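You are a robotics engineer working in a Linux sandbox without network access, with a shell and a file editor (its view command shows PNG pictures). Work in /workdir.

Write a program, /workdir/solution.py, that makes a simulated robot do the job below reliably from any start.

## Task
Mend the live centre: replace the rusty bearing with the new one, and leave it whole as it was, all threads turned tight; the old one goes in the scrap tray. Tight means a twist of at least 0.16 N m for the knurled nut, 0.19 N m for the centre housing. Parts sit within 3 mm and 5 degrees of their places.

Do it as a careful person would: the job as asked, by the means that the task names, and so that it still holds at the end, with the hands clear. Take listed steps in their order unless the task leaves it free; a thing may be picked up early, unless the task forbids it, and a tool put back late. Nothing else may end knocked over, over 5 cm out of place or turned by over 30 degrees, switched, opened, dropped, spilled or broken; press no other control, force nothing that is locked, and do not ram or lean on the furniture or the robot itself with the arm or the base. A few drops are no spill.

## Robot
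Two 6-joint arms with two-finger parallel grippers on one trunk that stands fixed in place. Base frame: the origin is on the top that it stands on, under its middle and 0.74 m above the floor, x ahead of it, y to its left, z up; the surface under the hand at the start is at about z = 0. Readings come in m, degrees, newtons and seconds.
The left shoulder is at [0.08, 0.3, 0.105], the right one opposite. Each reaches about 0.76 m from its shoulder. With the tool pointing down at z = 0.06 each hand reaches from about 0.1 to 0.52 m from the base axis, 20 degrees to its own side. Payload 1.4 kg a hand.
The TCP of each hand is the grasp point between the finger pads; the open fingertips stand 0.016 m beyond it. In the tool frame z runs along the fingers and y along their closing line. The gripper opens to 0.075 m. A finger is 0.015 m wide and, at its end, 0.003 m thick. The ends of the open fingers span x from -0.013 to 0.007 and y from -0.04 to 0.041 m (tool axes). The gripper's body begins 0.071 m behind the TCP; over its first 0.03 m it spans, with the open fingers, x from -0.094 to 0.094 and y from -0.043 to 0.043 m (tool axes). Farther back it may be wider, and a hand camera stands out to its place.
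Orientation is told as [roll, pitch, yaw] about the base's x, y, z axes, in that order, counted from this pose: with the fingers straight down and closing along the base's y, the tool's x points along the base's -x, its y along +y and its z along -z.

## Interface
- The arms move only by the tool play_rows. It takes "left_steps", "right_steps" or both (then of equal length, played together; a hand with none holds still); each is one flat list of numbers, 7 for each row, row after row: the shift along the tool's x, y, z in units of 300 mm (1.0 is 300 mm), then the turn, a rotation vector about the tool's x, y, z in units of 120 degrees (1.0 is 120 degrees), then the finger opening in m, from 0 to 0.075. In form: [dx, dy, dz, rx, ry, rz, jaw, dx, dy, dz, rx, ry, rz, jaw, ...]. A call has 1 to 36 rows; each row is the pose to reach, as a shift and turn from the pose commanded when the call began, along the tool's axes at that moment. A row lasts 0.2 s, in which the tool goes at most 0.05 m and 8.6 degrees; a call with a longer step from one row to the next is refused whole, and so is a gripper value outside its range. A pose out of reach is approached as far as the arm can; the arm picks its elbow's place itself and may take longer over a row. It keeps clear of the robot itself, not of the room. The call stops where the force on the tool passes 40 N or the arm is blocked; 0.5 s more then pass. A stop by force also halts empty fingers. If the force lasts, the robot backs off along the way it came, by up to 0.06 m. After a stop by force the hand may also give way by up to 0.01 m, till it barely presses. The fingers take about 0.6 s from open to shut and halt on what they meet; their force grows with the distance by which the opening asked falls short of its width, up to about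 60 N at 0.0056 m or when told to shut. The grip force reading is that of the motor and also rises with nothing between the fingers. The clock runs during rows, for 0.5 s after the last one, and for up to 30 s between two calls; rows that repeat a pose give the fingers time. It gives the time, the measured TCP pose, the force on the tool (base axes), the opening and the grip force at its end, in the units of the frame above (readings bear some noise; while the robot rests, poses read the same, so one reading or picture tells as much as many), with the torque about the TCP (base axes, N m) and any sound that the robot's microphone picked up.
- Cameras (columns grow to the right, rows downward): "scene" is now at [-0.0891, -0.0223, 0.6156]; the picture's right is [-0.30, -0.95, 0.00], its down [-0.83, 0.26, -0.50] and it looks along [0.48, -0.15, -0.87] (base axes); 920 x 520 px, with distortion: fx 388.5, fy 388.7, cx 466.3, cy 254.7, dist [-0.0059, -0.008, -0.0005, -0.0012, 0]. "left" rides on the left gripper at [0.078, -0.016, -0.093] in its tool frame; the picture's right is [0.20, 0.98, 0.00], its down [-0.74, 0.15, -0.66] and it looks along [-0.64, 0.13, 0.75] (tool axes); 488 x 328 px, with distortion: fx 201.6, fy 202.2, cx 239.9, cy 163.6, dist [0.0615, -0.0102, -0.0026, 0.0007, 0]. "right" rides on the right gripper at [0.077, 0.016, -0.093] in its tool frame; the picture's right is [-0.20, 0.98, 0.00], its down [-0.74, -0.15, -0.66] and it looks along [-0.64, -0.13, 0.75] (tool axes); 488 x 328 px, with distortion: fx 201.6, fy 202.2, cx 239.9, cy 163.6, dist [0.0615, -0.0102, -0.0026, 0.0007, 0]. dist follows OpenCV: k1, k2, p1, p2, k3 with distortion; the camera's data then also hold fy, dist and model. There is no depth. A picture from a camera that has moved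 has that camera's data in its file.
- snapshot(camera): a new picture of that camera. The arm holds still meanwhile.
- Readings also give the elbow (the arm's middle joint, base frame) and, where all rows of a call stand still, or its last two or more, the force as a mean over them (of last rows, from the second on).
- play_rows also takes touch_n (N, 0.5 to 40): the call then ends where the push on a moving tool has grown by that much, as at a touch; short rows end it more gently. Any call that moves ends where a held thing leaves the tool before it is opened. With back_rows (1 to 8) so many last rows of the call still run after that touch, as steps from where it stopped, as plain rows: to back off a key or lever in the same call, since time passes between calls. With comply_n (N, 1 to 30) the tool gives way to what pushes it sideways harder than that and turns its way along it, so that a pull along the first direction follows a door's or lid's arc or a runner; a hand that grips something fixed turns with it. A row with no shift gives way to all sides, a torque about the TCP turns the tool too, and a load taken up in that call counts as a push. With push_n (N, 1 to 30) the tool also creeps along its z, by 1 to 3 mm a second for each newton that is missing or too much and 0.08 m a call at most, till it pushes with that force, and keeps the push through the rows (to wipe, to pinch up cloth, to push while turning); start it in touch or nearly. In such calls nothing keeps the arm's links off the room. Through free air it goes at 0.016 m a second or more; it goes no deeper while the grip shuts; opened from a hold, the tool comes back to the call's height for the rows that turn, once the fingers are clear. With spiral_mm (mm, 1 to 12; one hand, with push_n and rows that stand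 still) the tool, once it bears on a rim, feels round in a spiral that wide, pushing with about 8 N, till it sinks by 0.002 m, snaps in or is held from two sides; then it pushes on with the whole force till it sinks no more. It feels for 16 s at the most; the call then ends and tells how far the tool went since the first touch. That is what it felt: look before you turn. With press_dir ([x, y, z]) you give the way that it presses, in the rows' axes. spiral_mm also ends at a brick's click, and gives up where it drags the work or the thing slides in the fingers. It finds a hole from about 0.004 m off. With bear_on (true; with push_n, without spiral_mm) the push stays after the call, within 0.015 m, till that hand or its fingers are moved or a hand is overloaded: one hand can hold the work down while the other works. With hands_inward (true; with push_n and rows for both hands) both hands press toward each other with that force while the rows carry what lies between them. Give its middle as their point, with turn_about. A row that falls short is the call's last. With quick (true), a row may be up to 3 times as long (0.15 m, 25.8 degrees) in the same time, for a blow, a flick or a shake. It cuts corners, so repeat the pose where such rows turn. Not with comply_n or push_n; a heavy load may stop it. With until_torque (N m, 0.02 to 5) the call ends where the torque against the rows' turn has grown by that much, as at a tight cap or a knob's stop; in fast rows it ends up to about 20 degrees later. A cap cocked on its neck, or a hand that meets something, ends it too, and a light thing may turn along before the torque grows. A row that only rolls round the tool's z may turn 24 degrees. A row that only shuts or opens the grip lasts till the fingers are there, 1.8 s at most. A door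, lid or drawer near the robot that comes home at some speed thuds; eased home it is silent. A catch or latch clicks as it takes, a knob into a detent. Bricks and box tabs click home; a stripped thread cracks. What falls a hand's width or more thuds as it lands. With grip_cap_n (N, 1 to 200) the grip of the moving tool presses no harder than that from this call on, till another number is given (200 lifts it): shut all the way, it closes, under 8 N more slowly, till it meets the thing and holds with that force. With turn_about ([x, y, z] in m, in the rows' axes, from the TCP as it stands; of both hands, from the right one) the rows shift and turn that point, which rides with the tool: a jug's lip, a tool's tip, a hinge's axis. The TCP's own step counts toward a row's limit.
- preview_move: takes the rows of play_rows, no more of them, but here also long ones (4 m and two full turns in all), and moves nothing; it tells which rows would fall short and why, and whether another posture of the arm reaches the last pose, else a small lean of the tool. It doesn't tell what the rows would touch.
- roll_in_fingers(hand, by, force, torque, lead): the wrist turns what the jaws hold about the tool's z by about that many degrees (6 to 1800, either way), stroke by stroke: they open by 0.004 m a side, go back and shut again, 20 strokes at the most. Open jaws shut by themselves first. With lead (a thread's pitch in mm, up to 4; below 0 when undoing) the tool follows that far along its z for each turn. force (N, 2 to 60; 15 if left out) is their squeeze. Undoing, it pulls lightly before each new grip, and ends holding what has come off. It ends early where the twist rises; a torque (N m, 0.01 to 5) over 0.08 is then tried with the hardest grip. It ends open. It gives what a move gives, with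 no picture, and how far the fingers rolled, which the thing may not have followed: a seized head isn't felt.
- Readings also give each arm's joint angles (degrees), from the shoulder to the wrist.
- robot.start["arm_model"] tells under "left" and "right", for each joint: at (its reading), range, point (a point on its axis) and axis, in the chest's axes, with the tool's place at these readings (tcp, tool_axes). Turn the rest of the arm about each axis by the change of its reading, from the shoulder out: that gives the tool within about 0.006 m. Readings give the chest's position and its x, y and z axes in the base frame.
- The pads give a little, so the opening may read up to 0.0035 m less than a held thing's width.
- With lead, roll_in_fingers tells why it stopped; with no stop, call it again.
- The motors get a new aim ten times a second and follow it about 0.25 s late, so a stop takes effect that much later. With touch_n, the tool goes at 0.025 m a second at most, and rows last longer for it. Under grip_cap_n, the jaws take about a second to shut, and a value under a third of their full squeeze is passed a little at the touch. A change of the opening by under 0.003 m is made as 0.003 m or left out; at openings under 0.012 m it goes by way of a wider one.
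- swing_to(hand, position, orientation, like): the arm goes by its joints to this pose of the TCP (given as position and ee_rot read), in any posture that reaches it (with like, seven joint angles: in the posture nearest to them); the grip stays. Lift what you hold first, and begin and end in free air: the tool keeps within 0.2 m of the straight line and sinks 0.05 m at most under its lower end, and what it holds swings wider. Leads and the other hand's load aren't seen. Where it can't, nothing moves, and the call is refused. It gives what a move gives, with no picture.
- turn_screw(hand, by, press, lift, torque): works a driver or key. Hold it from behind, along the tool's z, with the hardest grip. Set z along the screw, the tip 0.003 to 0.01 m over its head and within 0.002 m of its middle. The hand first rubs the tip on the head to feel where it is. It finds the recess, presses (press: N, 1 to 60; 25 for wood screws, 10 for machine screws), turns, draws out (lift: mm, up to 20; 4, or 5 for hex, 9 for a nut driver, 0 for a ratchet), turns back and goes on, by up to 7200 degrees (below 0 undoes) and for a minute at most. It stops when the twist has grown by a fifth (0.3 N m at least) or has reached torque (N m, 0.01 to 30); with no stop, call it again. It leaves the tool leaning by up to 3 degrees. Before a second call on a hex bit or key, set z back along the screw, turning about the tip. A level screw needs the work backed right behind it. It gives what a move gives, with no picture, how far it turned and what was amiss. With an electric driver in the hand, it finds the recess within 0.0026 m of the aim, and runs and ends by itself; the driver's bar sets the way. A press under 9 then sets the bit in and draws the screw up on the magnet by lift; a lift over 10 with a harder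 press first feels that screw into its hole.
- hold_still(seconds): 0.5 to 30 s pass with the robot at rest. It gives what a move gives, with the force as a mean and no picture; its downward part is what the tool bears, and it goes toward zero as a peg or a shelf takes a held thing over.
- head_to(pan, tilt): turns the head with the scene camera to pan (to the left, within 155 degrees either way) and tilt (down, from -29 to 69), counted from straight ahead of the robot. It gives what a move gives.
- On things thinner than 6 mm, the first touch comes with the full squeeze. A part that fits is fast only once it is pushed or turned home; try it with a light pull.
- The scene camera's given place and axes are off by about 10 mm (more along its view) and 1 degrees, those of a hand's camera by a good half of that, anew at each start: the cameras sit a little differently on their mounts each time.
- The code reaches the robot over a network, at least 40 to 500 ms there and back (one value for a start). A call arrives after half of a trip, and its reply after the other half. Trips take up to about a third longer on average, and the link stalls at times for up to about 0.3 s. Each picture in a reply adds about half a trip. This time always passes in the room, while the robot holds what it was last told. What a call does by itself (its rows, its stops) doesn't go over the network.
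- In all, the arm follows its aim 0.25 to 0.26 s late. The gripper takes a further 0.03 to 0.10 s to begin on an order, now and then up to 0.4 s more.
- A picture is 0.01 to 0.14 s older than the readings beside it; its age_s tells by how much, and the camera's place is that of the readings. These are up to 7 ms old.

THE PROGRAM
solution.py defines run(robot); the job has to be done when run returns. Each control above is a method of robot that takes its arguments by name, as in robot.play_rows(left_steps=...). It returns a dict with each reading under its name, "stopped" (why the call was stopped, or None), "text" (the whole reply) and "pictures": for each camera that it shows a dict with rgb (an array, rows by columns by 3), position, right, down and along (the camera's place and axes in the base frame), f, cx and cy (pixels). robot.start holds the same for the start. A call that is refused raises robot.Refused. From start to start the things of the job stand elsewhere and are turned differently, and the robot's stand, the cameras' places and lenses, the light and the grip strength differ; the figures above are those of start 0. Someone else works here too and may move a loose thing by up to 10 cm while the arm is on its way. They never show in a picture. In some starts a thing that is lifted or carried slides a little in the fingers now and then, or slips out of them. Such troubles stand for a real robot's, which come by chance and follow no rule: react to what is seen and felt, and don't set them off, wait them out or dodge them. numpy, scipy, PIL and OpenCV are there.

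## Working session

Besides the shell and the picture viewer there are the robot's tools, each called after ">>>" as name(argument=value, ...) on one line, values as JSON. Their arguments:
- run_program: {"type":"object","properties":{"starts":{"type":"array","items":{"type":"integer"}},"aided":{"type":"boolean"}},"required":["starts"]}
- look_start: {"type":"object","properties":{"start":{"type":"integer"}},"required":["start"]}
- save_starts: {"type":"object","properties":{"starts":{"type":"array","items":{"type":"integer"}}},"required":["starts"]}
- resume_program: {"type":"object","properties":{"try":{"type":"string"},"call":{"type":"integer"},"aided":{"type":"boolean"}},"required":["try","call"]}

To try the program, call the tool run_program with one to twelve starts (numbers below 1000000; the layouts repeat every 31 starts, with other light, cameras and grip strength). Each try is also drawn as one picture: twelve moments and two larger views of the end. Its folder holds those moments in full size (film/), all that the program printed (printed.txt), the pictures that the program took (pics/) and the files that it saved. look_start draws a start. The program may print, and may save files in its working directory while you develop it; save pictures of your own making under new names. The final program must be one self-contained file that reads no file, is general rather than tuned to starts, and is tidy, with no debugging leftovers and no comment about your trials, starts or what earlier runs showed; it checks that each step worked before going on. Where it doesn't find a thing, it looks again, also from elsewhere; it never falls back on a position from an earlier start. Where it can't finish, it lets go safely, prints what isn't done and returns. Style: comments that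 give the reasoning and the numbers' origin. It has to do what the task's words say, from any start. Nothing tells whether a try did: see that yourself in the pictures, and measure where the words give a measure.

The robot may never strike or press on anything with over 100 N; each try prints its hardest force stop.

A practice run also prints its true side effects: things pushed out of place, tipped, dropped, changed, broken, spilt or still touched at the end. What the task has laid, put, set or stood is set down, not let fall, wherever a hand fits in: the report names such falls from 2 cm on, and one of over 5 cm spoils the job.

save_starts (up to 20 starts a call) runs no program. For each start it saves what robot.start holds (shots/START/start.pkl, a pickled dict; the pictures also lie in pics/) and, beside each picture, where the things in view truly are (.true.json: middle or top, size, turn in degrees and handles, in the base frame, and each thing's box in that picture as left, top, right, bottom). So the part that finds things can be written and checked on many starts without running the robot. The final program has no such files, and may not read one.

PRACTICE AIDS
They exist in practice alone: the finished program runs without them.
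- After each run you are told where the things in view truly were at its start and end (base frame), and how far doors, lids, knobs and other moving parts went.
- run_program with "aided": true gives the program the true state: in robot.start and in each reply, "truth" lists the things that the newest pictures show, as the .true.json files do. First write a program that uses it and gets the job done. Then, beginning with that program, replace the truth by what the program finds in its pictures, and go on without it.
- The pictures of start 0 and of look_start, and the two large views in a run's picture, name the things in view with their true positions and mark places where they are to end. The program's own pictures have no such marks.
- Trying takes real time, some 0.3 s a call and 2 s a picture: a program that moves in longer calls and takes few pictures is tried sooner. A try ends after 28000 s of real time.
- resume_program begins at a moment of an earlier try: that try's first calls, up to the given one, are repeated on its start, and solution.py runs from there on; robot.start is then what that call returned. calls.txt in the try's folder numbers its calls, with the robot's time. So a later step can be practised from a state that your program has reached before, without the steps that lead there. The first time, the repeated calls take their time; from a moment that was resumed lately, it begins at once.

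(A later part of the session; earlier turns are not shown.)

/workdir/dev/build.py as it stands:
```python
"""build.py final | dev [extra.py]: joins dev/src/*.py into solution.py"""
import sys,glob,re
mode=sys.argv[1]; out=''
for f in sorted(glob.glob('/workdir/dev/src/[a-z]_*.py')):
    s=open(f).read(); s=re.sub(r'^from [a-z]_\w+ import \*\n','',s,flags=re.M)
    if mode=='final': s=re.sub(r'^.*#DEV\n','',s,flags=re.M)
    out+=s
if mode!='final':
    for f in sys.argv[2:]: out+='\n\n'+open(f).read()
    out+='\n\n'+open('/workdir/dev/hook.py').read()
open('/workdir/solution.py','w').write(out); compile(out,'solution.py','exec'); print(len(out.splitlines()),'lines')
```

```bash
cd /workdir; cat dev/src/e_things.py dev/src/f_bench.py
```

```text
from d_vision import *


# ---------------------------------------------------------------- the things, as measured in pictures

PITCH = 0.0015                              # of both threads
SHAFT_TOP = 0.126
TIP = 0.016                                 # the fingertips stand this far beyond the TCP
PLATE, PLATE_TOP = (0.045, 0.062), 0.010
CLAMP, CLAMP_TOP = (0.026, 0.032), 0.034
TRAY, TRAY_TOP, TRAY_FLOOR = (0.065, 0.050), 0.025, 0.004
LEAFLET, LEAFLET_TOP, LEAFLET_LEAN = (0.210, 0.0965), 0.265, 20
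FOOT = (0.035, 0.100)                       # the plate under each arm
BORE = 0.008


@dataclass(eq=False)
class Part:
    """A ring of the stack.  Its frame is in the middle of its underside."""
    name: str
    radius: float
    height: float
    seat: float                             # the height of its underside when it is in place
    tint: tuple                             # of the band halfway across its top
    turns: float = 0                        # of its thread
    turned: float = 0                       # how many of them are undone
    mounted: bool = True                    # on the shaft
    spot: np.ndarray = None                 # where it was last seen on the table
    weight = 0.0

    @property
    def balls(self):
        return np.c_[circle(self.radius - 0.006, self.height / 2, 4), [0.007] * 4]

    @property
    def width(self):
        return 2 * self.radius

    def blocks(self, at):
        return [block(at, radius=self.radius, top=at[2] + self.height)]

    def shape(self, ground=TABLE, on_shaft=False):
        r, h = self.radius, self.height
        edges = [arc(r, 0, -80, 80, 14, ground), arc(r, h, 100, 260, 14, ground), arc(r, h, -80, 80, 8, ANY)]
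        if on_shaft:                        # the shaft hides the far side
            edges[1:2] = arc(r, h, 95, 130, 4, ANY), arc(r, h, -130, -95, 4, ANY)
        elif ground == ANY:
            edges.append(arc(BORE, h, 0, 340, 12, ANY))
        spots = circle((r + BORE) / 2, h, 12, -120, 120) if on_shaft else circle((r + BORE) / 2, h, 12)
        return Shape(lambda eye: np.vstack(edges), spots, self.tint, round=True)


class Housing(Part):
    weight = 7.5
    SHANK, BAND, SHOULDER = 0.011, (0.051, 0.079), 0.093

    @property
    def balls(self):
        return np.array([[0, 0, z, self.radius + 0.003] for z in (0.02, 0.05, 0.08)])

    @property
    def width(self):
        return 2 * self.SHANK

    def blocks(self, at):
        return [block(at, radius=self.radius, top=at[2] + self.SHOULDER), block(at, radius=self.SHANK, top=at[2] + self.height)]

    def shape(self, ground=TABLE, on_shaft=False):
        r, (low, high) = self.radius, self.BAND

        def outline(eye):
            return np.vstack([flanks(eye, r, low, high, 8, DARK), arc(r, low, -70, 70, 14, DARK, (0, -1)),
                              arc(r, high, -70, 70, 14, DARK, (0, 1)), arc(self.SHANK, self.height, 0, 330, 12, ANY),
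                              flanks(eye, self.SHANK, self.SHOULDER + 0.01, self.height, 8, ANY)])
        spots = np.vstack([circle(r, z, 5, -60, 60) for z in (low + 0.007, high - 0.007)])
        return Shape(outline, spots, self.tint, round=True)


def parts():
    """The housing, the rings from the top down as the leaflet shows them, and the new bearing."""
    return [Housing("centre housing", 0.0235, 0.156, 0.046, (-0.9, -0.2, 0), turns=3.3),
            Part("knurled nut", 0.015, 0.012, 0.115, (-0.7, -0.4, -0.05), turns=6.1),
            Part("green seal", 0.014, 0.008, 0.106, (-0.3, -0.6, 0.5)),
            Part("red bearing", 0.016, 0.009, 0.097, (0, 0.3, -0.3)),
            Part("distance ring", 0.012, 0.008, 0.089, (-0.8, -0.4, -0.05)),
            Part("thrust race", 0.016, 0.012, 0.077, (0.4, -0.3, -0.05)),
            Part("brass spacer", 0.013, 0.014, 0.063, (-0.1, 0.9, 0.15)),
            Part("rusty bearing", 0.0175, 0.011, 0.052, (-0.5, 0.6, -0.2)),
            Part("new bearing", 0.0175, 0.011, 0.052, (0, -0.75, -0.11), mounted=False)]


def fixture_outline(eye):
    """The dark plate and the bright top of the clamp, where the live centre does not hide them."""
    column = [block((0, 0), radius=0.026, top=0.14), block((0, 0), radius=0.013, top=0.2)]
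    clamp = block((0, 0), CLAMP, 0.002, CLAMP_TOP + 0.001)
    return np.vstack([unhidden(box_outline(eye, PLATE, PLATE_TOP, 0, 16, TABLE), eye, column + [clamp]),
                      unhidden(box_outline(eye, CLAMP, CLAMP_TOP, CLAMP_TOP, 10, LIGHT), eye, column)])


def on_leaflet(across, up):
    """A point of the leaflet's front, whose frame has its y pointing away from the reader."""
    return stack(across * LEAFLET[0], (up - 1) * LEAFLET[1], up * LEAFLET_TOP)


def leaflet_outline(eye):
    edges = [straight(on_leaflet(-1, 0), on_leaflet(1, 0), (0, -1, 0), 24, TABLE, 0.02)]
    for side in (-1, 1):                    # seen from beyond its end, a side stands before the back leaf
        kind = LIGHT if side * eye[0] > LEAFLET[0] else TABLE
        edges.append(straight(on_leaflet(side, 0), on_leaflet(side, 0.5), (side, 0, 0), 12, kind))
    return np.vstack(edges)


def feet_outline(eye):
    """The robot's two foot plates, without the stretches that the arms hide."""
    edges = box_outline(eye, FOOT, 0.002, 0.002, 20, TABLE)
    edges = edges[(edges[:, 1] > 0.05) | (edges[:, 0] < -0.03) & (edges[:, 1] < -0.04)]
    edges[:, :2] += (0.06, -0.3)
    return np.vstack([edges, edges * [1, -1, 1, 1, -1, 1, 1, -1, 1, 1]])


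def finger_points(opening, side, points):
    """Points of a finger, given in mm with y counted from its pad."""
    return (np.array(points) / 1000 + [0, opening / 2, 0]) * [1, side, 1]


def fingers_outline(opening):
    edges = []
    for side in (-1, 1):
        tip, pad, heel, back, knee, root = finger_points(opening, side, [
            (5.1, 2.8, 16), (5.1, 0, 16), (-7.7, 0, 16), (-42.8, 1.5, -25), (5.1, 7.6, -10.9), (5.1, 21.9, -45)])
        out = np.array([0, side, 0])
        edges += [straight(tip, knee, out, 10, DARK), straight(knee, root, out, 14, DARK), straight(tip, pad, UP, 3, DARK, 0.35),
                  straight(pad, heel, -out, 4, DARK, 0.25), straight(heel, back, -out, 14, DARK)]
    return np.vstack(edges)


FINGER_HULLS = ([(5, 3, 16), (5, 0, 16), (-8, 0, 16), (5, 7.6, -11), (-43, 1.5, -25), (5, 0, -25)],
                [(5, 7.6, -11), (5, 0, -11), (-43, 1.5, -25), (6, 30, -60), (6, 0, -60), (-60, 3, -60)],
                [(-70, -40, -60), (-70, 20, -60), (10, 20, -60), (10, -40, -60), (20, 20, -100), (20, -40, -100)])
FIXTURE = Shape(fixture_outline, lattice([-0.03, 0, 0.03], [-0.052, 0.052], [PLATE_TOP]) * [0.8, 0.9, 1], (-0.7, -0.37, -0.08))
SCRAP_TRAY = Shape(lambda eye: box_outline(eye, np.subtract(TRAY, 0.0015), TRAY_TOP, 0.002, 10, TABLE),
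                   lattice([-0.048, 0, 0.048], [-0.034, 0, 0.034], [0.015]), (-0.3, 0.85, -0.15), (0.5, 0.35, 0.15))
LEAFLET_FRONT = Shape(leaflet_outline, on_leaflet(*lattice(np.linspace(-0.93, 0.93, 8), [0.03, 0.3, 0.65]).T), (0.35, -0.2, -0.05), (0.35, 0.13, 0.08))
from e_things import *


# ---------------------------------------------------------------- the bench: where things are

TIPS_POINT = np.array([-0.001, 0, TIP])     # between the fingertips, in the tool frame
TCP = np.zeros(3)
TILTS = (0, -10, 10, -20, 20, -30, 30)
SURE = 0.5                                  # the least merit of a match that is believed


class Bench:
    """Knows what stands where, looks for things, and takes the arms past them."""

    def __init__(self, robot):
        self.robot = robot
        self.arms = [Arm(robot, side) for side in ("left", "right")]
        self.parts = parts()
        self.housing, self.nut, *self.rings, self.rusty, self.new = self.parts
        self.fixture = self.tray = self.leaflet = None      # [x, y, z, yaw]
        self.arm = self.helper = self.free = None
        self.stowed = set()

    # -- obstacles and ways

    def blocks(self, arm, without=()):
        other = next(a for a in self.arms if a is not arm)
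        found = [block((0, 0), radius=0.052, top=0.05), block((0, 0), radius=0.036, top=0.8),      # the mast
                 block(other.base - [0.06, 0], (0.06, 0), 0.055, 0.7),                             # the folded arm
                 block(other.base + [0.1, 0], (0.12, 0), 0.09, 0.7, bottom=0.35),
                 block(self.fixture, PLATE, 0, PLATE_TOP, self.fixture[3]),
                 block(self.fixture, CLAMP, 0, CLAMP_TOP, self.fixture[3]),
                 block(self.leaflet, LEAFLET, 0, LEAFLET_TOP, self.leaflet[3], LEAFLET_LEAN), self.wall()]
        found += [block(a.base, FOOT, 0, 0.003) for a in self.arms]
        if self.tray is not None and "tray" not in without:
            found.append(block(self.tray, TRAY, 0, TRAY_TOP, self.tray[3]))
        if "shaft" not in without:
            found += [block(self.fixture, radius=0.022, top=0.052), block(self.fixture, radius=BORE, top=SHAFT_TOP)]
        for part in self.parts:
            at = self.place_of(part)
            if at is not None and part not in without and not (part.mounted and "shaft" in without):
                found += part.blocks(at)
        return found

    def wall(self):
        """The plate lies square to the wall, and the wall is behind the leaflet."""
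        out = about(2, self.fixture[3])[:2, 0]
        out = out * np.sign(out @ (self.leaflet[:2] - self.fixture[:2]))
        corners = self.leaflet[:2] + lattice(*np.outer(LEAFLET, [-1, 1])) @ about(2, self.leaflet[3])[:2, :2].T
        return block(out * ((corners @ out).max() + 0.5), (0.5, 2), 0, 2, self.fixture[3])

    def place_of(self, part):
        if any(arm.held is part for arm in self.arms):
            return None
        return self.on_axis(part.seat + part.turned * PITCH) if part.mounted else part.spot

    def on_axis(self, z):
        return np.r_[self.fixture[:2], z]

    def stance(self, arm, points, in_tool, without=(), **options):
        yaw, tilt, room = stances(arm, np.array(points), in_tool, self.blocks(arm, without), **options)
        say(f"  stance yaw_rel {wrap(yaw-arm.bearing_to(np.array(points[0]))):.0f} tilt {tilt:.0f} room {room*1000:.0f}")  #DEV
        if room < 0:
            raise Trouble("the hand has no room there")
        return yaw, tilt

    def go(self, arm, pose, **options):
        if arm not in self.stowed or all(a in self.stowed for a in self.arms):
            self.stowed.discard(arm)
        else:
            self.stow(*(a for a in self.arms if a is not arm))
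            self.stowed.discard(arm)
        heavy = arm.held is self.housing    # it would swing in the fingers if it were tipped or hurried
        arm.follow(route(arm, pose, self.blocks(arm), 0.6 if heavy else 1.0, heavy), **options)
        self.check_hold(arm)
        if norm(arm.pose[:3] - pose[:3]) > 0.015:
            raise Trouble("the arm was stopped on its way")

    def check_hold(self, arm):
        if arm.held and not arm.has(arm.held):
            raise Trouble(f"the {arm.held.name} slipped out")

    def stow(self, *arms):
        """Folds arms up and back, over their own feet and out of the head camera's view."""
        for arm in (a for a in arms if a not in self.stowed):
            here = arm.pose
            # Never turned outward: there it would hide the table, or meet a wall.
            inward = -np.sign(arm.base[1])
            bearing = inward * np.clip(inward * arm.bearing_to(here), 0, 15)
            folded = np.r_[arm.base + 0.22 * about(2, bearing)[:2, 0], 0.41, bearing, 65]
            if self.leaflet is None:        # with the table unknown, the way out is straight up
                raised = np.r_[here[:2], 0.3, here[3], 0]
                leaning = raised + [0, 0, 0, 0, 180 - arm.joints(raised)[1:4].sum()]
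                arm.follow(np.r_[np.linspace(here, raised, 6)[1:], np.linspace(leaning, folded, 5)[1:]], rest=1)
            else:
                self.go(arm, folded, rest=1)
            self.stowed.add(arm)

    # -- pictures

    def survey(self, pan=0):
        """A head picture of the whole table; the robot's own feet show how the camera truly sits."""
        self.stow(*self.arms)
        self.robot.head_to(pan=pan, tilt=62)
        view = View(self.robot.snapshot(camera="scene")["pictures"]["scene"])
        view.learn_table(lattice(np.arange(0.05, 0.25, 0.01), np.arange(-0.3, 0.3, 0.01), [0]))
        told = view.frame
        feet = match(view, Shape(feet_outline), lambda x: inverse(told @ nudge(x)), np.zeros(6),
                     [0.008, 0.008, 0.014, 0.014, 0.014, 0.014], gap=4, tries=2500)
        say("  feet", feet)  #DEV
        if feet.merit > SURE:
            view.frame = told @ nudge(feet.values)
        keep_view(view, "survey")  #DEV
        return view

    def look(self, arm):
        picture = self.robot.snapshot(camera=arm.side)["pictures"][arm.side]
        view = View(picture)
        # The joints may have crept since the last reply; the picture tells where they stood.
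        arm.q = arm.chain.joints(view.frame @ inverse(arm.told_camera))
        view.frame, to_camera = arm.tool @ arm.camera, inverse(arm.camera)
        for side in (-1, 1):
            for hull in FINGER_HULLS:
                view.hide(apply(to_camera, finger_points(arm.opening, side, hull)))
        near = self.free[norm(self.free[:, :2] - view.frame[:2, 3]).argsort()[:300]]
        view.learn_table(near)
        keep_view(view, arm.side)  #DEV
        return view

    def find_camera(self, arm, picture, opening):
        """The fingers' outline shows how the hand camera truly sits on the gripper."""
        view, edges = View(picture), fingers_outline(opening)
        told = arm.told_camera = inverse(arm.chain.forward(arm.q)) @ view.frame
        fingers = match(view, Shape(lambda eye: edges), lambda x: inverse(told @ nudge(x)), np.zeros(6),
                        [0.004, 0.004, 0.008, 0.006, 0.006, 0.006], gap=4, tries=3000)
        say("  fingers", arm.side, fingers)  #DEV
        arm.camera = told @ nudge(fingers.values)
        return fingers.outline > 0.7

    def sight_fixture(self, arm):
        """Looks, and corrects the arm's joint offsets by where the fixture shows."""
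        view = self.look(arm)
        clear = view.open.copy()
        if arm.held:
            view.hide(apply(inverse(arm.camera) @ arm.grasp, np.r_[circle(arm.held.radius, 0, 12), circle(arm.held.radius, arm.held.height, 12)]))
        fixture = frame(self.fixture[:3], about(2, self.fixture[3]))
        for widen in (1, 5):
            seen = match(view, FIXTURE, lambda e: inverse(arm.chain.forward(arm.q + e) @ arm.camera) @ fixture, arm.error,
                         arm.doubt + np.diag((widen * arm.DRIFT) ** 2), gap=4, tries=3000 if widen > 1 or arm.doubt.max() > 1 else 400)
            if seen.merit > SURE and seen.outline > 0.7:
                before = arm.pose  #DEV
                arm.error, arm.doubt = seen.values, seen.doubt
                say("  fixture", seen, "shift", (arm.pose - before) * [1e3, 1e3, 1e3, 1, 1])  #DEV
                view.frame, view.open = arm.tool @ arm.camera, clear
                return view
            say("  fixture NOT SEEN", seen)  #DEV
        raise Trouble("the fixture does not show in the hand camera")

    def sight_held(self, arm, view):
        """Measures how the held part sits: it may have slid along the pads or swung between them."""
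        seen = match(view, arm.held.shape(ANY), lambda x: inverse(arm.camera) @ arm.grasp @ nudge(x), np.zeros(6),
                     [0.003, 0.0005, 0.003, 0.01, 0.07, 0.001], tries=1200)
        say("  held", arm.held.name, seen, tint_of(view, arm.held.shape(ANY), inverse(arm.camera) @ arm.grasp @ nudge(seen.values)))  #DEV
        if seen.merit > SURE:
            arm.grasp = arm.grasp @ nudge(seen.values)
        say("  grasp", arm.grasp[:3, 3] * 1000, "level at", round(level_tilt(arm), 1))  #DEV
        check_held(arm)  #DEV
        return seen.merit > SURE

    def sight_mounted(self, part, view, z):
        """The height of a part on the shaft, or None if it does not show about there."""
        seen = match(view, part.shape(ANY, on_shaft=True), standing(view), [*self.on_axis(z), 0], [0.0007, 0.0007, 0.003, 1])
        say("  mounted", part.name, seen, tint_of(view, part.shape(ANY, on_shaft=True), standing(view)(seen.values)))  #DEV
        return seen.values[2] if seen.merit > SURE else None

    # -- finding things

    def map_table(self):
        for arm in self.arms:
            self.find_camera(arm, self.robot.start["pictures"][arm.side], arm.opening)
        grid = lattice(np.arange(-0.15, 0.55, 0.008), np.arange(-0.7, 0.7, 0.008), [0], np.arange(0, 180, 15))
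        for pan in (0, 20, -20):
            view = self.survey(pan)
            fixture = sweep(view, FIXTURE, grid, [0.004, 0.004, 0.001, 5], gap=2.5)
            leaflet = sweep(view, LEAFLET_FRONT, lattice(np.arange(0.15, 0.65, 0.012), np.arange(-0.5, 0.5, 0.025), [0],
                                                         np.arange(-170, 11, 4)), [0.012, 0.02, 0.001, 3], gap=3.5)
            say("  fixture", fixture, "\n  leaflet", leaflet)  #DEV
            if min(fixture.merit, leaflet.merit) > SURE:
                break
        else:
            raise Trouble("the live centre or its leaflet is not to be seen")
        self.fixture, self.leaflet = fixture.values * [1, 1, 0, 1], leaflet.values
        self.arm, self.helper = sorted(self.arms, key=lambda arm: norm(arm.base - self.fixture[:2]))
        # Parts are put only where 45 mm round about is bare table.
        spots = lattice(np.arange(-0.15, 0.5, 0.015), np.arange(-0.75, 0.75, 0.015), [0])
        around = np.vstack([circle(r, 0, 12) for r in (0.01, 0.028, 0.045)])
        self.free = spots[view.sample(view.layers[..., 3], view.project(spots[:, None] + around)).min(1) > 0.55]
        self.spy_tray(view)
        self.spy(self.new, view)

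    def spy_tray(self, view):
        places = lattice(np.arange(-0.1, 0.65, 0.012), np.arange(-0.75, 0.75, 0.012), [0], np.arange(0, 180, 15))
        seen = sweep(view, SCRAP_TRAY, places, [0.008, 0.008, 0.004, 7], gap=4)
        say("  tray", seen)  #DEV
        if seen.colour > 0.55 and seen.outline > 0.4:
            self.tray = seen.values
            return True
        return False

    def spy(self, part, view):
        """Searches all that a picture shows of the table, but for the places of the other parts."""
        places = lattice(np.arange(-0.2, 0.6, 0.004), np.arange(-0.8, 0.8, 0.004), [0], [0])
        places = places[view.shows(view.project(places[:, :3] + part.height / 2 * UP))]
        for other in self.parts:
            if other is not part and other.spot is not None:
                places = places[norm(places[:, :2] - other.spot[:2]) > 0.02]
        far = view.frame[2, 3] > 0.5
        seen = sweep(view, part.shape(), places, [0.003, 0.003, 0.001 if far else 0.004, 1], gap=1.5 if far else 2.5)
        say("  spy", part.name, seen, tint_of(view, part.shape(), standing(view)(seen.values)))  #DEV
        if seen.merit > SURE:
            part.spot = seen.values[:3]
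        return seen.merit > SURE

    def search(self, spy, name, near):
        """Looks with the hand from here, with the head, and with the hand from all over the table."""
        print(f"Looking for the {name}.")
        for arm in self.arms:
            if arm not in self.stowed and spy(self.look(arm)):
                return
        if spy(self.survey()):
            return
        posts = lattice(np.arange(-0.08, 0.4, 0.14), np.arange(-0.63, 0.7, 0.14), [0.16])
        posts = posts[norm(posts[:, None] - self.free)[:, :].min(1) < 0.175]
        for post in posts[norm(posts[:, :2] - near[:2]).argsort()][:10]:
            try:
                self.go(self.arm, placing(post, TCP, *self.stance(self.arm, [post], TCP, give=20)), rest=1)
            except Trouble:
                continue
            if spy(self.look(self.arm)):
                return
        raise Trouble(f"the {name} is not to be found")

    # -- choosing places

    def free_spots(self, arm, apart):
        spots = self.free[np.abs(norm(self.free[:, :2] - arm.base) - 0.28) < 0.12]
        return spots[distances(spots + 0.001 * UP, self.blocks(arm)).min(1) > apart]

    def ring_spots(self, arm, spots, count=1):
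        """The handiest of these spots: near the fixture, with room to put a ring and take it again."""
        spots = spots[norm(spots - self.fixture[:3]).argsort()][:150]
        room = stances(arm, spots[:, None] + np.outer([0.002, 0.04], UP), TIPS_POINT, self.blocks(arm), yaws=np.arange(-60, 61, 30))[:, 2]
        cost = norm(spots - self.fixture[:3]) + 8 * np.maximum(AMPLE - room, 0)
        chosen = []
        for k in cost.argsort():
            if len(chosen) < count and room[k] > 0.005 and all(norm(spots[k] - c) > 0.06 for c in chosen):
                chosen.append(spots[k])
        if not chosen:
            raise Trouble("there is no free place on the table")
        return chosen

    def housing_spot(self, arm, tilt):
        """The housing topples at a touch, so it goes where the arm will keep farthest from it."""
        held, arm.held = arm.held, None
        ends = self.ring_spots(arm, self.free_spots(arm, 0.045), 7) + [p[:3] for p in (self.tray, self.new.spot) if p is not None]
        ways = np.linspace(self.on_axis(0.16), np.array(ends) + 0.02 * UP, 6)
        poses = stack(*np.moveaxis(ways, -1, 0), arm.bearing_to(ways), 0).reshape(-1, 5)
        swing = stack(*self.on_axis(0.13), arm.bearing_to(self.fixture) + np.linspace(-120, 120, 12), 0)
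        centres, radii = body(arm, arm.joints(np.r_[poses, swing]))
        arm.held = held
        spots = self.free_spots(arm, 0.07)
        spare = np.array([(distances(centres, self.housing.blocks(spot)).min(-1) - radii).min(-1) for spot in spots]).clip(max=0.07)
        room = stances(arm, spots[:, None] + np.outer([0, 0.06], UP), arm.grasp[:3, 3], self.blocks(arm), tilts=(tilt,), yaws=np.arange(-40, 41, 20))[:, 2]
        score = 3 * room.clip(max=0.02) + spare.min(1) + 2 * spare.mean(1) - 0.04 * norm(spots - self.fixture[:3])
        if not len(spots) or room[score.argmax()] < 0:
            raise Trouble("there is no free place for the housing")
        say("  housing spot", spots[score.argmax()], room[score.argmax()], spare[score.argmax()].min())  #DEV
        return spots[score.argmax()]


def level_tilt(arm):
    """The tilt of the tool at which the held part is level."""
    return float(atand(-arm.grasp[0, 2], -arm.grasp[2, 2]))
```

```bash
cd /workdir; cat dev/src/g_job.py
```

```text
from f_bench import *


# ---------------------------------------------------------------- the job

RING_GRIP, HARD_GRIP = 20, 200              # N; 200 lifts the cap
HOUSING_TILT = 35                           # only tilted so far can the hand lift it over the nut
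SHANK_HOLD = 0.119                          # the TCP over the housing's rim, when carrying it
# The pads' friction is about 0.38, so a grip of F slips at a twist of 0.76 F r.  The twist reads
# up to 0.1 N m too high from the wrist's friction; a reading of TIGHT is thus 0.25 N m or more.
SLIP_TWIST, AT_SEAT, TIGHT = 0.40, 0.26, 0.35


class Job(Bench):

    def mend(self):
        self.map_table()
        self.calibrate()
        for part in (self.housing, self.nut, *self.rings):
            self.carry(part, self.park)
        self.carry(self.rusty, self.scrap)
        for part in (self.new, *self.rings[::-1], self.nut, self.housing):
            self.carry(part, self.mount)
        self.stow(*self.arms)

    def calibrate(self):
        """The first look at the fixture is from beside it, as the hand may still be 2 cm off."""
        arm, foot, ahead = self.arm, self.on_axis(PLATE_TOP), np.array([-0.065, 0, 0.175])
        for yaws in (np.arange(-90, 91, 10), np.arange(30, 111, 10), np.arange(-110, -29, 10)):
            try:
                self.go(arm, placing(foot, ahead, *self.stance(arm, [foot], ahead, tilts=(10, 15), yaws=yaws, give=6)), rest=1)
                return self.sight_fixture(arm)
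            except Trouble as trouble:
                print(f"Looking again: {trouble}.")
        raise Trouble("the hand camera does not find the fixture")

    def carry(self, part, put):
        """Takes a part from wherever it is and puts it; after any mishap it starts from what it finds."""
        for _ in range(8):
            say(f"=== {part.name}: {put.__name__}")  #DEV
            try:
                if put == self.mount and part.mounted:
                    return self.tighten(part) if part.turns else None
                if self.arm.held is not part:
                    self.take_off(part) if part.mounted else self.take_up(part)
                put(self.arm, part)
                if put != self.mount:
                    return
            except Trouble as trouble:
                print(f"{part.name.capitalize()}: {trouble}; trying again.")
                self.recover()
        raise Trouble(f"the {part.name} would not go where it belongs")

    def recover(self):
        """Draws the hands up and out of the work, and notes where a lost part may be."""
        for arm in (a for a in self.arms if a not in self.stowed):
            here, lost = arm.pose, arm.held if arm.held and not arm.has(arm.held) else None
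            over_shaft = norm(here[:2] - self.fixture[:2]) < 0.03
            if lost:
                arm.held, lost.spot = None, here[:3] * [1, 1, 0]
            if not arm.held and arm.jaw < 0.045:
                arm.grip(0.055, load=0)
            clear = 0.265 if arm.held is self.housing else 0.235 if self.housing.mounted or lost is self.housing else 0.16
            arm.line(np.r_[here[:2], max(here[2], clear if over_shaft else 0.06), here[3:]], rest=1)
            if lost and over_shaft:
                self.go(arm, self.over_shaft(lost), rest=1)
                z = self.sight_mounted(lost, self.sight_fixture(arm), lost.seat + lost.turns * PITCH)
                if z is not None:
                    lost.mounted, lost.turned, lost.spot = True, lost.turns, None

    # -- on the table

    def take_up(self, part):
        if part is self.housing:
            return self.take_up_housing()
        for _ in range(4):
            if part.spot is None:
                self.search(lambda view: self.spy(part, view), part.name, self.fixture)
            arm, (yaw, tilt) = self.taker(part)
            self.go(arm, placing(part.spot + 0.03 * UP, TIPS_POINT, yaw, tilt), jaw=part.width + 0.018, rest=1)
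            if self.sight_loose(arm, part):
                break
        else:
            raise Trouble("it is not where it seemed to be")
        # The fingertips go down onto the table, so that they take the ring by its whole height.
        low = placing(part.spot, TIPS_POINT, yaw, tilt)
        arm.settle(moved(low, 0.008 * UP), within=0.002)
        if arm.touch_down(low) > 0.007:
            raise Trouble("a finger came down on something")
        self.take(arm, part, np.r_[part.spot[:2], apply(arm.tool, TIPS_POINT[None])[0, 2] - 0.0005])
        arm.line(moved(arm.pose, 0.03 * UP))
        self.check_hold(arm)
        if arm is self.helper:              # beyond the working arm's reach: put it where both get at it
            self.park(arm, part)
            self.take_up(part)

    def taker(self, part):
        points = part.spot + np.outer([0.002, 0.03], UP)
        try:
            return self.arm, self.stance(self.arm, points, TIPS_POINT, [part], tilts=TILTS)
        except Trouble:
            return self.helper, self.stance(self.helper, points, TIPS_POINT, [part], tilts=TILTS)

    def sight_loose(self, arm, part):
        """Finds a part under the hand; tells whether it is near enough to take from here."""
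        view, expected = self.look(arm), part.spot
        doubt = 0.005 if arm is self.arm else 0.012
        seen = match(view, part.shape(), standing(view), [*expected, 0], [doubt + 0.002, doubt + 0.002, doubt, 1], gap=3, tries=1000)
        say("  loose", part.name, seen, "off", (seen.values[:3] - expected) * 1000, tint_of(view, part.shape(), standing(view)(seen.values)))  #DEV
        if seen.merit > SURE:
            part.spot = seen.values[:3]
            return norm(part.spot - expected) < 0.012
        self.search(lambda view: self.spy(part, view), part.name, expected)
        return False

    def take_up_housing(self):
        arm, part = self.arm, self.housing
        for _ in range(4):
            yaw, tilt = self.stance(arm, part.spot + np.outer([SHANK_HOLD, SHANK_HOLD + 0.06], UP), TCP, [part], tilts=(HOUSING_TILT,))
            self.go(arm, placing(part.spot + (part.height + 0.035) * UP, TCP, yaw, 15), jaw=0.06, rest=1)
            if self.sight_loose(arm, part):
                break
        else:
            raise Trouble("it is not where it seemed to be")
        for _ in range(2):
            arm.settle(placing(part.spot + SHANK_HOLD * UP, TCP, yaw, tilt), within=0.0015)
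            if not self.sight_loose(arm, part):
                raise Trouble("it is not between the fingers")
            if norm(arm.pose[:2] - part.spot[:2]) < 0.0025:
                break
        self.take(arm, part, part.spot)
        arm.line(moved(arm.pose, 0.04 * UP), step=0.012, load=part.weight, rest=1)
        self.check_hold(arm)

    def take(self, arm, part, at):
        """Shuts the fingers on a part that stands at that place."""
        arm.grip(0.0, grip_cap_n=HARD_GRIP if part is self.housing else RING_GRIP)
        if not arm.has(part):
            raise Trouble(f"the fingers shut to {arm.opening * 1000:.0f} mm, which is not its width")
        arm.grasp = inverse(arm.tool) @ frame(at, about(2, arm.pose[3]))
        arm.grasp[1, 3] = 0                 # the fingers centre it
        arm.held, part.spot, part.mounted = part, None, False

    def park(self, arm, part):
        for _ in range(4):
            if part is self.housing:
                spot, tilts = self.housing_spot(arm, level_tilt(arm)), (level_tilt(arm),)
            else:
                spots = self.free_spots(arm, 0.045)
                spots = spots[np.abs(norm(spots[:, :2] - self.arm.base) - 0.28) < 0.12]
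                spot, tilts = self.ring_spots(arm, spots)[0], (level_tilt(arm), *TILTS)
            yaw, tilt = self.stance(arm, spot + np.outer([0.002, 0.05], UP), arm.grasp[:3, 3], tilts=tilts)
            self.go(arm, placing(spot + 0.03 * UP, arm.grasp[:3, 3], yaw, tilt), rest=1)
            view = self.look(arm)
            self.sight_held(arm, view)
            if part is self.housing:
                tilt = level_tilt(arm)
                break
            pixels = view.project(spot + np.r_[circle(0.008, 0, 8), circle(0.018, 0, 16)])
            say("  bare", view.sample(view.layers[..., 3], pixels).mean())  #DEV
            if view.sample(view.layers[..., 3], pixels).mean() > 0.5:
                break
            self.free = self.free[norm(self.free - spot) > 0.05]        # something has been put there
        self.set_down(arm, part, spot, yaw, tilt)

    def scrap(self, arm, part):
        for _ in range(4):
            if self.tray is None:
                self.search(self.spy_tray, "scrap tray", self.fixture)
            floor = self.tray[:3] + TRAY_FLOOR * UP
            yaw, tilt = self.stance(arm, floor + np.outer([0.005, 0.11], UP), arm.grasp[:3, 3], ["tray"], tilts=(level_tilt(arm), *TILTS))
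            self.go(arm, placing(floor + 0.11 * UP, arm.grasp[:3, 3], yaw, tilt), rest=1)
            expected, view = self.tray, self.look(arm)
            if not self.spy_tray(view):
                self.search(self.spy_tray, "scrap tray", expected)
            elif norm(self.tray[:2] - expected[:2]) < 0.02:
                return self.set_down(arm, part, self.tray[:3] + TRAY_FLOOR * UP, yaw, tilt)
        raise Trouble("the tray is not where it seemed to be")

    def set_down(self, arm, part, spot, yaw, tilt):
        askew = part.radius * abs(sind(tilt - level_tilt(arm)))
        low = placing(spot + askew * UP, arm.grasp[:3, 3], yaw, tilt)
        if arm.pose[2] - low[2] > 0.04 or part is self.housing:
            arm.line(moved(low, 0.012 * UP), rest=1)
        over = arm.touch_down(low, 0.022)
        self.check_hold(arm)
        if over > 0.012:
            raise Trouble("it came down on something")
        part.spot = (arm.tool @ arm.grasp)[:3, 3] - askew * UP
        self.let_go(arm, part.height + 0.035 - SHANK_HOLD if part is self.housing else 0.035)

    def let_go(self, arm, rise):
        part, arm.held = arm.held, None
        arm.grip(part.width + (0.035 if part is self.housing else 0.014), load=0)
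        arm.line(moved(arm.pose, rise * UP))

    # -- on the shaft

    def over_shaft(self, part):
        """The pose from which the fingers go straight down round a part on the shaft."""
        arm = self.arm
        if part is self.housing:
            heights = part.seat + SHANK_HOLD + np.array([0, 0.1])
            yaw, _ = self.stance(arm, [self.on_axis(z) for z in heights], TCP, ["shaft"], tilts=(HOUSING_TILT,))
            return np.r_[self.on_axis(0.237), yaw, 15]
        yaw, tilt = self.stance(arm, [self.on_axis(part.seat), self.on_axis(0.135)], TIPS_POINT, ["shaft"], give=5)
        return placing(self.on_axis(0.142), TIPS_POINT, yaw, tilt)

    def take_off(self, part):
        arm, above = self.arm, self.over_shaft(part)
        self.go(arm, above, jaw=0.06 if part is self.housing else 0.05)
        raise_by = 0.0
        for _ in range(6):
            if part.turned < part.turns:
                self.unscrew(part)
            at = self.on_axis(part.seat + part.turned * PITCH)
            if part is self.housing:
                hold = placing(at + SHANK_HOLD * UP, TCP, above[3], HOUSING_TILT)
            else:                           # the tips stay just clear of the ring below, which may be wider
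                hold = placing(at + (0.0025 + raise_by) * UP, TIPS_POINT, *above[3:])
            arm.line(hold, jaw=max(arm.jaw, 0.05), rest=1)
            if part is not self.housing:
                self.sight_mounted(part, self.sight_fixture(arm), at[2])
            arm.settle(hold)
            try:
                self.take(arm, part, at)
            except Trouble:                 # too wide is the ring below, too narrow the bare shaft
                raise_by += 0.002 if arm.opening > part.width else -0.002
                arm.grip(0.05)
                continue
            # A thread catches again at the least turn forward, so it is turned back as it is lifted.
            lifted = moved(hold, 0.009 * UP, yaw=15 if part.turns else 0)
            arm.line(lifted, step=0.003, load=part.weight, rest=1)
            self.check_hold(arm)
            if lifted[2] - arm.pose[2] < 0.005:
                break
            arm.held, part.mounted, part.turned = None, True, max(part.turns - 0.5, 0)
            arm.grip(0.05, load=0)
        else:
            raise Trouble("it does not come off")
        arm.line(placing(self.on_axis(SHAFT_TOP + 0.014), arm.grasp[:3, 3], *lifted[3:]), step=0.015)
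        self.check_hold(arm)

    def mount(self, arm, part):
        top = SHAFT_TOP + 0.001             # the nut stands a little over the shaft
        seat = part.seat + part.turns * PITCH
        # Where it strikes the shaft's end, the next tries go round about what the camera says.
        for aside in [np.zeros(3)] * 2 + list(circle(0.004 if part is self.housing else 0.002, 0, 5)):
            for _ in range(3):
                tilt = level_tilt(arm) if abs(level_tilt(arm)) > 2 else 0
                try:
                    yaw, tilt = self.stance(arm, [self.on_axis(seat), self.on_axis(top + 0.008)], arm.grasp[:3, 3], ["shaft"], tilts=(tilt,), give=4)
                except Trouble:             # it sits too askew in the fingers: take it afresh
                    return self.park(arm, part)
                above = placing(self.on_axis(top + 0.01), arm.grasp[:3, 3], yaw, tilt)
                if norm(arm.pose[:2] - self.fixture[:2]) > 0.03:
                    self.go(arm, moved(above, 0.004 * UP), rest=1)
                else:
                    arm.line(above, rest=2)
                self.check_hold(arm)
                # With the housing in hand the camera looks over the fixture.
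                self.sight_held(arm, self.look(arm) if part is self.housing else self.sight_fixture(arm))
                if norm((arm.tool @ arm.grasp)[:2, 3] - self.fixture[:2]) < 0.004 and abs(level_tilt(arm) - tilt) < 3:
                    break

            def at(z):
                return placing(self.on_axis(z) + aside, arm.grasp[:3, 3], yaw, tilt)

            arm.settle(at(top + 0.005), within=0.0008)
            check_held(arm)  #DEV
            # Short stages keep the push small if it jams: the arm gives about 1 mm for each newton.
            for z in np.arange(top - 0.01, seat + 0.004, -0.022):
                arm.line(at(z), step=0.008, rest=1)
                self.check_hold(arm)
                say(f"  stage {z:.3f} residual {(arm.pose-at(z))[:3]*1000}")  #DEV
                if arm.pose[2] - at(z)[2] > 0.005:
                    break
            else:
                over = arm.touch_down(at(seat), 0.012)
                self.check_hold(arm)
                if over < 0.005 and (part is not self.nut or self.start_thread(arm, at(seat + over))):
                    break
            print(f"The {part.name} did not go on; trying again.")
            arm.line(moved(at(top + 0.01), yaw=10 if part.turns else 0), step=0.012)
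            self.check_hold(arm)
        else:
            raise Trouble("it does not go on the shaft")
        part.mounted, part.turned = True, part.turns
        if part.turns:
            arm.held = None
            arm.grip(part.width + 0.016, load=0)
        else:
            self.let_go(arm, SHAFT_TOP + 0.016 + TIP - arm.pose[2])
            self.sight_mounted(part, self.sight_fixture(arm), seat)  #DEV

    def start_thread(self, arm, seated):
        """Turns the nut forward under a light push; if it has caught, a light pull does not lift it."""
        arm.line(moved(seated, -0.003 * UP, yaw=-45))
        low = arm.pose
        arm.line(moved(low, 0.007 * UP), rest=1)
        self.check_hold(arm)
        say(f"  pull: rose {(arm.pose[2]-low[2])*1000:.1f}")  #DEV
        return arm.pose[2] - low[2] < 0.004

    # -- threads

    def hold_height(self, part):
        """The TCP's height for turning: low on the housing's shank, on nearly all of the nut."""
        return part.seat + np.clip(part.turned, 0, part.turns) * PITCH + (0.114 if part is self.housing else 0.003 + TIP)

    def swing(self, part):
        """The widest clear range of yaw for turning a part, and the tilt for it."""
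        arm, yaws, best = self.arm, np.arange(-125, 126, 5), (0, 0, 0, 0)
        heights = self.hold_height(part) + PITCH * (np.array([[0], [part.turns]]) - part.turned)
        for tilt in (0, 8, 16, 24) if part is self.housing else (0,):
            poses = stack(*self.fixture[:2], heights, arm.bearing_to(self.fixture) + yaws, tilt)
            clear = (clearance(arm, poses, self.blocks(arm, ["shaft"]), give=3) > 0.008).all(0)
            for run in np.split(np.arange(len(yaws)), np.flatnonzero(np.diff(clear)) + 1):
                if clear[run[0]]:
                    best = max(best, (yaws[run[-1]] - yaws[run[0]] - 2 * tilt, yaws[run[0]], yaws[run[-1]], tilt))
        say("  swing", best)  #DEV
        if best[0] < 20:
            raise Trouble("the hand has no room to turn it")
        return best[1:]

    def stroke(self, part, first, last, tilt, grip):
        """Opens, winds to the first yaw, grips and turns to the last; gives the twist at the end."""
        arm, bearing = self.arm, self.arm.bearing_to(self.fixture)

        def rows(a, b):
            n = int(norm((b - a)[3:]) / 23 + norm((b - a)[:3]) / 0.02) + 1
            return a + np.r_[np.arange(1, n), n - 0.25, n][:, None] / n * (b - a)

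        here, start = arm.pose, np.r_[self.on_axis(self.hold_height(part)), bearing + first, tilt]
        here[3] = bearing + wrap(here[3] - bearing)
        turns = (last - first - 5 * np.sign(last - first)) / 360       # 5 degrees go in play and wind-up
        part.turned += turns
        back, forth = rows(here, start), rows(start, np.r_[self.on_axis(self.hold_height(part)), bearing + last, tilt])
        done = arm.follow(np.r_[back, forth], jaw=[part.width + 0.016] * len(back) + [0.0] * len(forth), rest=1, grip_cap_n=grip)
        say(f"  stroke turned {part.turned:.2f} twist {arm.twist} lag {arm.aim - arm.q}")  #DEV
        if not done or not arm.has(part):
            part.turned -= turns
            raise Trouble("the fingers lost it in turning")
        return arm.twist

    def unscrew(self, part):
        arm, (low, high, tilt) = self.arm, self.swing(part)
        arm.line(np.r_[self.on_axis(self.hold_height(part)), arm.pose[3], tilt], rest=1)
        self.sight_mounted(part, self.sight_fixture(arm), part.seat + part.turned * PITCH)
        slips = 0
        while part.turned < part.turns + 0.2:
            before = part.turned
            if self.stroke(part, low, high, tilt, HARD_GRIP) > TIGHT:    # the fingers slid round it
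                part.turned, slips = before, slips + 1
                if slips > 3:
                    raise Trouble("it does not come loose")
        part.turned = part.turns
        arm.grip(part.width + 0.02)
        arm.line(np.r_[arm.pose[:3], arm.bearing_to(self.fixture) + (low + high) / 2, tilt])

    def tighten(self, part):
        """Runs a part down with a grip that slips at a safe twist, until that twist is reached."""
        arm, (low, high, tilt) = self.arm, self.swing(part)
        grip = SLIP_TWIST / (0.38 * part.width) + 3     # the grip comes out 3 N under its cap
        while self.stroke(part, high, low, tilt, grip) < AT_SEAT:
            if part.turned < -2:
                part.turned = part.turns
                raise Trouble("it turns without getting tight")
        part.turned = 0
        for _ in range(4):
            twist = self.stroke(part, (low + high) / 2 + 25, (low + high) / 2 - 25, tilt, grip)
            if twist > TIGHT:
                break
            grip *= 1.2 if twist > AT_SEAT else 1
        else:
            raise Trouble("it does not get tight")
        part.turned = 0
        arm.follow([arm.pose], jaw=part.width + 0.025, rest=1)
        self.sight_mounted(part, self.sight_fixture(arm), part.seat)
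        arm.line(np.r_[self.on_axis(0.237 if part is self.housing else 0.158), arm.pose[3:]])
        print(f"The {part.name} is tight: the wrist read {twist:.2f} N m.")

    def give_up(self, trouble):
        print(f"Not done: {trouble}.")
        for step in (self.recover, lambda: [self.park(arm, arm.held) for arm in self.arms if arm.held], lambda: self.stow(*self.arms)):
            try:
                step()
            except Trouble as further:
                print(f"In letting go: {further}.")


def run(robot):
    job = Job(robot)
    try:
        job.mend()
        print("The live centre is mended.")
    except Trouble as trouble:
        job.give_up(trouble)
```

```bash
cd /workdir; python3 dev/build.py dev; cat dev/viz.py dev/mont.py dev/logs.py; ls runs | tail -20; df -h /workdir | tail -1
```

```text
1549 lines
import cv2, numpy as np
def draw(v,k=1,crop=None,only=None):
    im=cv2.resize(v.rgb.clip(0,255).astype(np.uint8),None,fx=k,fy=k,interpolation=cv2.INTER_CUBIC)
    D=getattr(v,'drawn',[]); D=D if only is None else [D[i] for i in only]
    for at,ok in D:
        for a,o in zip(np.round(((at+0.5)*k-0.5)*16).astype(np.int32),ok): cv2.circle(im,(int(a[0]),int(a[1])),int(16*max(0.8,k/3)),(0,255,0) if o else (255,0,255),-1,cv2.LINE_AA,4)
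    return im if crop is None else im[int(crop[1]*k):int(crop[3]*k),int(crop[0]*k):int(crop[2]*k)]
def grid(ims,cols):
    h=max(i.shape[0] for i in ims); w=max(i.shape[1] for i in ims); W=np.zeros((h*((len(ims)+cols-1)//cols),w*cols,3),np.uint8)
    for k,i in enumerate(ims): W[(k//cols)*h:(k//cols)*h+i.shape[0],(k%cols)*w:(k%cols)*w+i.shape[1]]=i
    return W
def save(im,p='/tmp/a.png'): cv2.imwrite(p,im[:,:,::-1])
import sys
from PIL import Image, ImageDraw
def mont(files,out,cols=2,scale=2,crop=None):
    ims=[Image.open(f).convert('RGB') for f in files]
    if crop: ims=[i.crop(crop) for i in ims]
    ims=[i.resize((int(i.width*scale),int(i.height*scale)),Image.LANCZOS) for i in ims]
    w=max(i.width for i in ims); h=max(i.height for i in ims)
    W=Image.new('RGB',(w*cols,h*((len(ims)+cols-1)//cols)))
    for k,i in enumerate(ims):
        ImageDraw.Draw(i).text((3,3),files[k].split('/')[-1],fill=(255,255,0))
        W.paste(i,((k%cols)*w,(k//cols)*h))
    W.save(out)
if __name__=='__main__':
    crop=None; a=sys.argv[1:]
    if a[0].startswith('crop='): crop=tuple(int(x) for x in a.pop(0)[5:].split(','))
    mont(a[2:],'/tmp/a.png',int(a[0]),float(a[1]),crop)
import pickle,cv2,glob
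def load(d):
    f=open(d.rstrip('/')+'/log.pkl','rb'); L=[]
    while True:
        try: n,kw,r=pickle.load(f)
        except Exception: return L
        r['pictures']={k:{**v,'rgb':cv2.imdecode(v['rgb'],-1)} for k,v in r['pictures'].items()}; L.append((n,kw,r))
011_start22
011_start4
012_start1
012_start22
013_start2
014_start2
015_start2
016_start2
017_start0
017_start1
017_start10
017_start11
017_start2
017_start3
017_start4
017_start5
017_start6
017_start7
017_start8
017_start9
/dev/vda        252G  2.0G   80G   3% /
```

>>> run_program(starts=[2,1], aided=true)

```text
start 2: the program crashed; ended at 53 s after 20 calls; force stops 0; side effects: lc housing is still touched; picture: runs/018_start2/film.png
truly, at the start (base frame, m): new bearing middle [0.187, 0.076, 0.006], turned 82.0 degrees; centre housing middle [0.19, -0.11, 0.124], turned -90.0 degrees; scrap top [0.2, -0.44, 0.004], turned -88.0 degrees; scrap tray middle [0.2, -0.44, 0.013], turned -88.0 degrees; leaflet middle [0.391, -0.203, 0.133], turned -94.0 degrees
truly, at the end (base frame, m): new bearing middle [0.187, 0.076, 0.006], turned 82.0 degrees; centre housing middle [0.19, -0.105, 0.13], turned 27.0 degrees; leaflet middle [0.391, -0.203, 0.133], turned -94.0 degrees; scrap tray middle [0.2, -0.44, 0.013], turned -88.0 degrees
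Centre housing: the fingers lost it in turning; trying again.
Traceback (most recent call last):
  File "solution.py", line 1130, in carry
    self.take_off(part) if part.mounted else self.take_up(part)
    ~~~~~~~~~~~~~^^^^^^
  File "solution.py", line 1300, in take_off
    self.unscrew(part)
    ~~~~~~~~~~~~^^^^^^
  File "solution.py", line 1438, in unscrew
    if self.stroke(part, low, high, tilt, HARD_GRIP) > TIGHT:    # the fingers slid round it
       ~~~~~~~~~~~^^^^^^^^^^^^^^^^^^^^^^^^^^^^^^^^^^
  File "solution.py", line 1428, in stroke
    raise Trouble("the fingers lost it in turning")
<run_path>.Trouble: the fingers lost it in turning

During handling of the above exception, another exception occurred:

Traceback (most recent call last):
  File "solution.py", line 1547, in run
    try: _run(Logged(robot))
         ~~~~^^^^^^^^^^^^^^^
  File "solution.py", line 1480, in run
    job.mend()
    ~~~~~~~~^^
  File "solution.py", line 1105, in mend
    self.carry(part, self.park)
    ~~~~~~~~~~^^^^^^^^^^^^^^^^^
  File "solution.py", line 1136, in carry
    self.recover()
    ~~~~~~~~~~~~^^
  File "solution.py", line 1149, in recover
    arm.line(np.r_[here[:2], max(here[2], clear if over_shaft else 0.06), here[3:]], rest=1)
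    ~~~~~~~~^^^^^^^^^^^^^^^^^^^^^^^^^^^^^^^^^^^^^^^^^^^^^^^^^^^^^^^^^^^^^^^^^^^^^^^^^^^^^^^^
  File "solution.py", line 276, in line
    return self.follow(here + shares[:, None] * change, **options)
           ~~~~~~~~~~~^^^^^^^^^^^^^^^^^^^^^^^^^^^^^^^^^^^^^^^^^^^^
  File "solution.py", line 266, in follow
    done = self.play(*map(np.array, zip(*rows[1:], *rows[-1:] * rest)), **options)
  File "solution.py", line 225, in play
    reply = self.robot.play_rows(**{self.side + "_steps": rows.ravel().tolist()}, quick=True, **options)
  File "solution.py", line 1527, in call
    try: r=getattr(s.robot,name)(**kw)
           ~~~~~~~~~~~~~~~~~~~~~^^^^^^
Refused: row 4 steps farther than a row can; nothing moved

start 1: the program ran to its end; ended at 9 s after 6 calls; force stops 0; side effects: none; picture: runs/018_start1/film.png
truly, at the start (base frame, m): new bearing middle [0.225, 0.278, 0.006], turned 112.0 degrees; centre housing middle [0.19, 0.19, 0.124], turned -90.0 degrees; scrap top [0.2, -0.14, 0.004], turned -88.0 degrees; leaflet middle [0.468, 0.167, 0.133], turned -84.0 degrees; scrap tray middle [0.2, -0.14, 0.013], turned -88.0 degrees
truly, at the end (base frame, m): new bearing middle [0.225, 0.278, 0.006], turned 112.0 degrees; centre housing middle [0.19, 0.19, 0.124], turned -90.0 degrees; scrap top [0.2, -0.14, 0.004], turned -88.0 degrees; leaflet middle [0.468, 0.167, 0.133], turned -84.0 degrees; scrap tray middle [0.2, -0.14, 0.013], turned -88.0 degrees
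Looking again: the hand has no room there.
Looking again: the hand has no room there.
Looking again: the hand has no room there.
Not done: the hand camera does not find the fixture.
```

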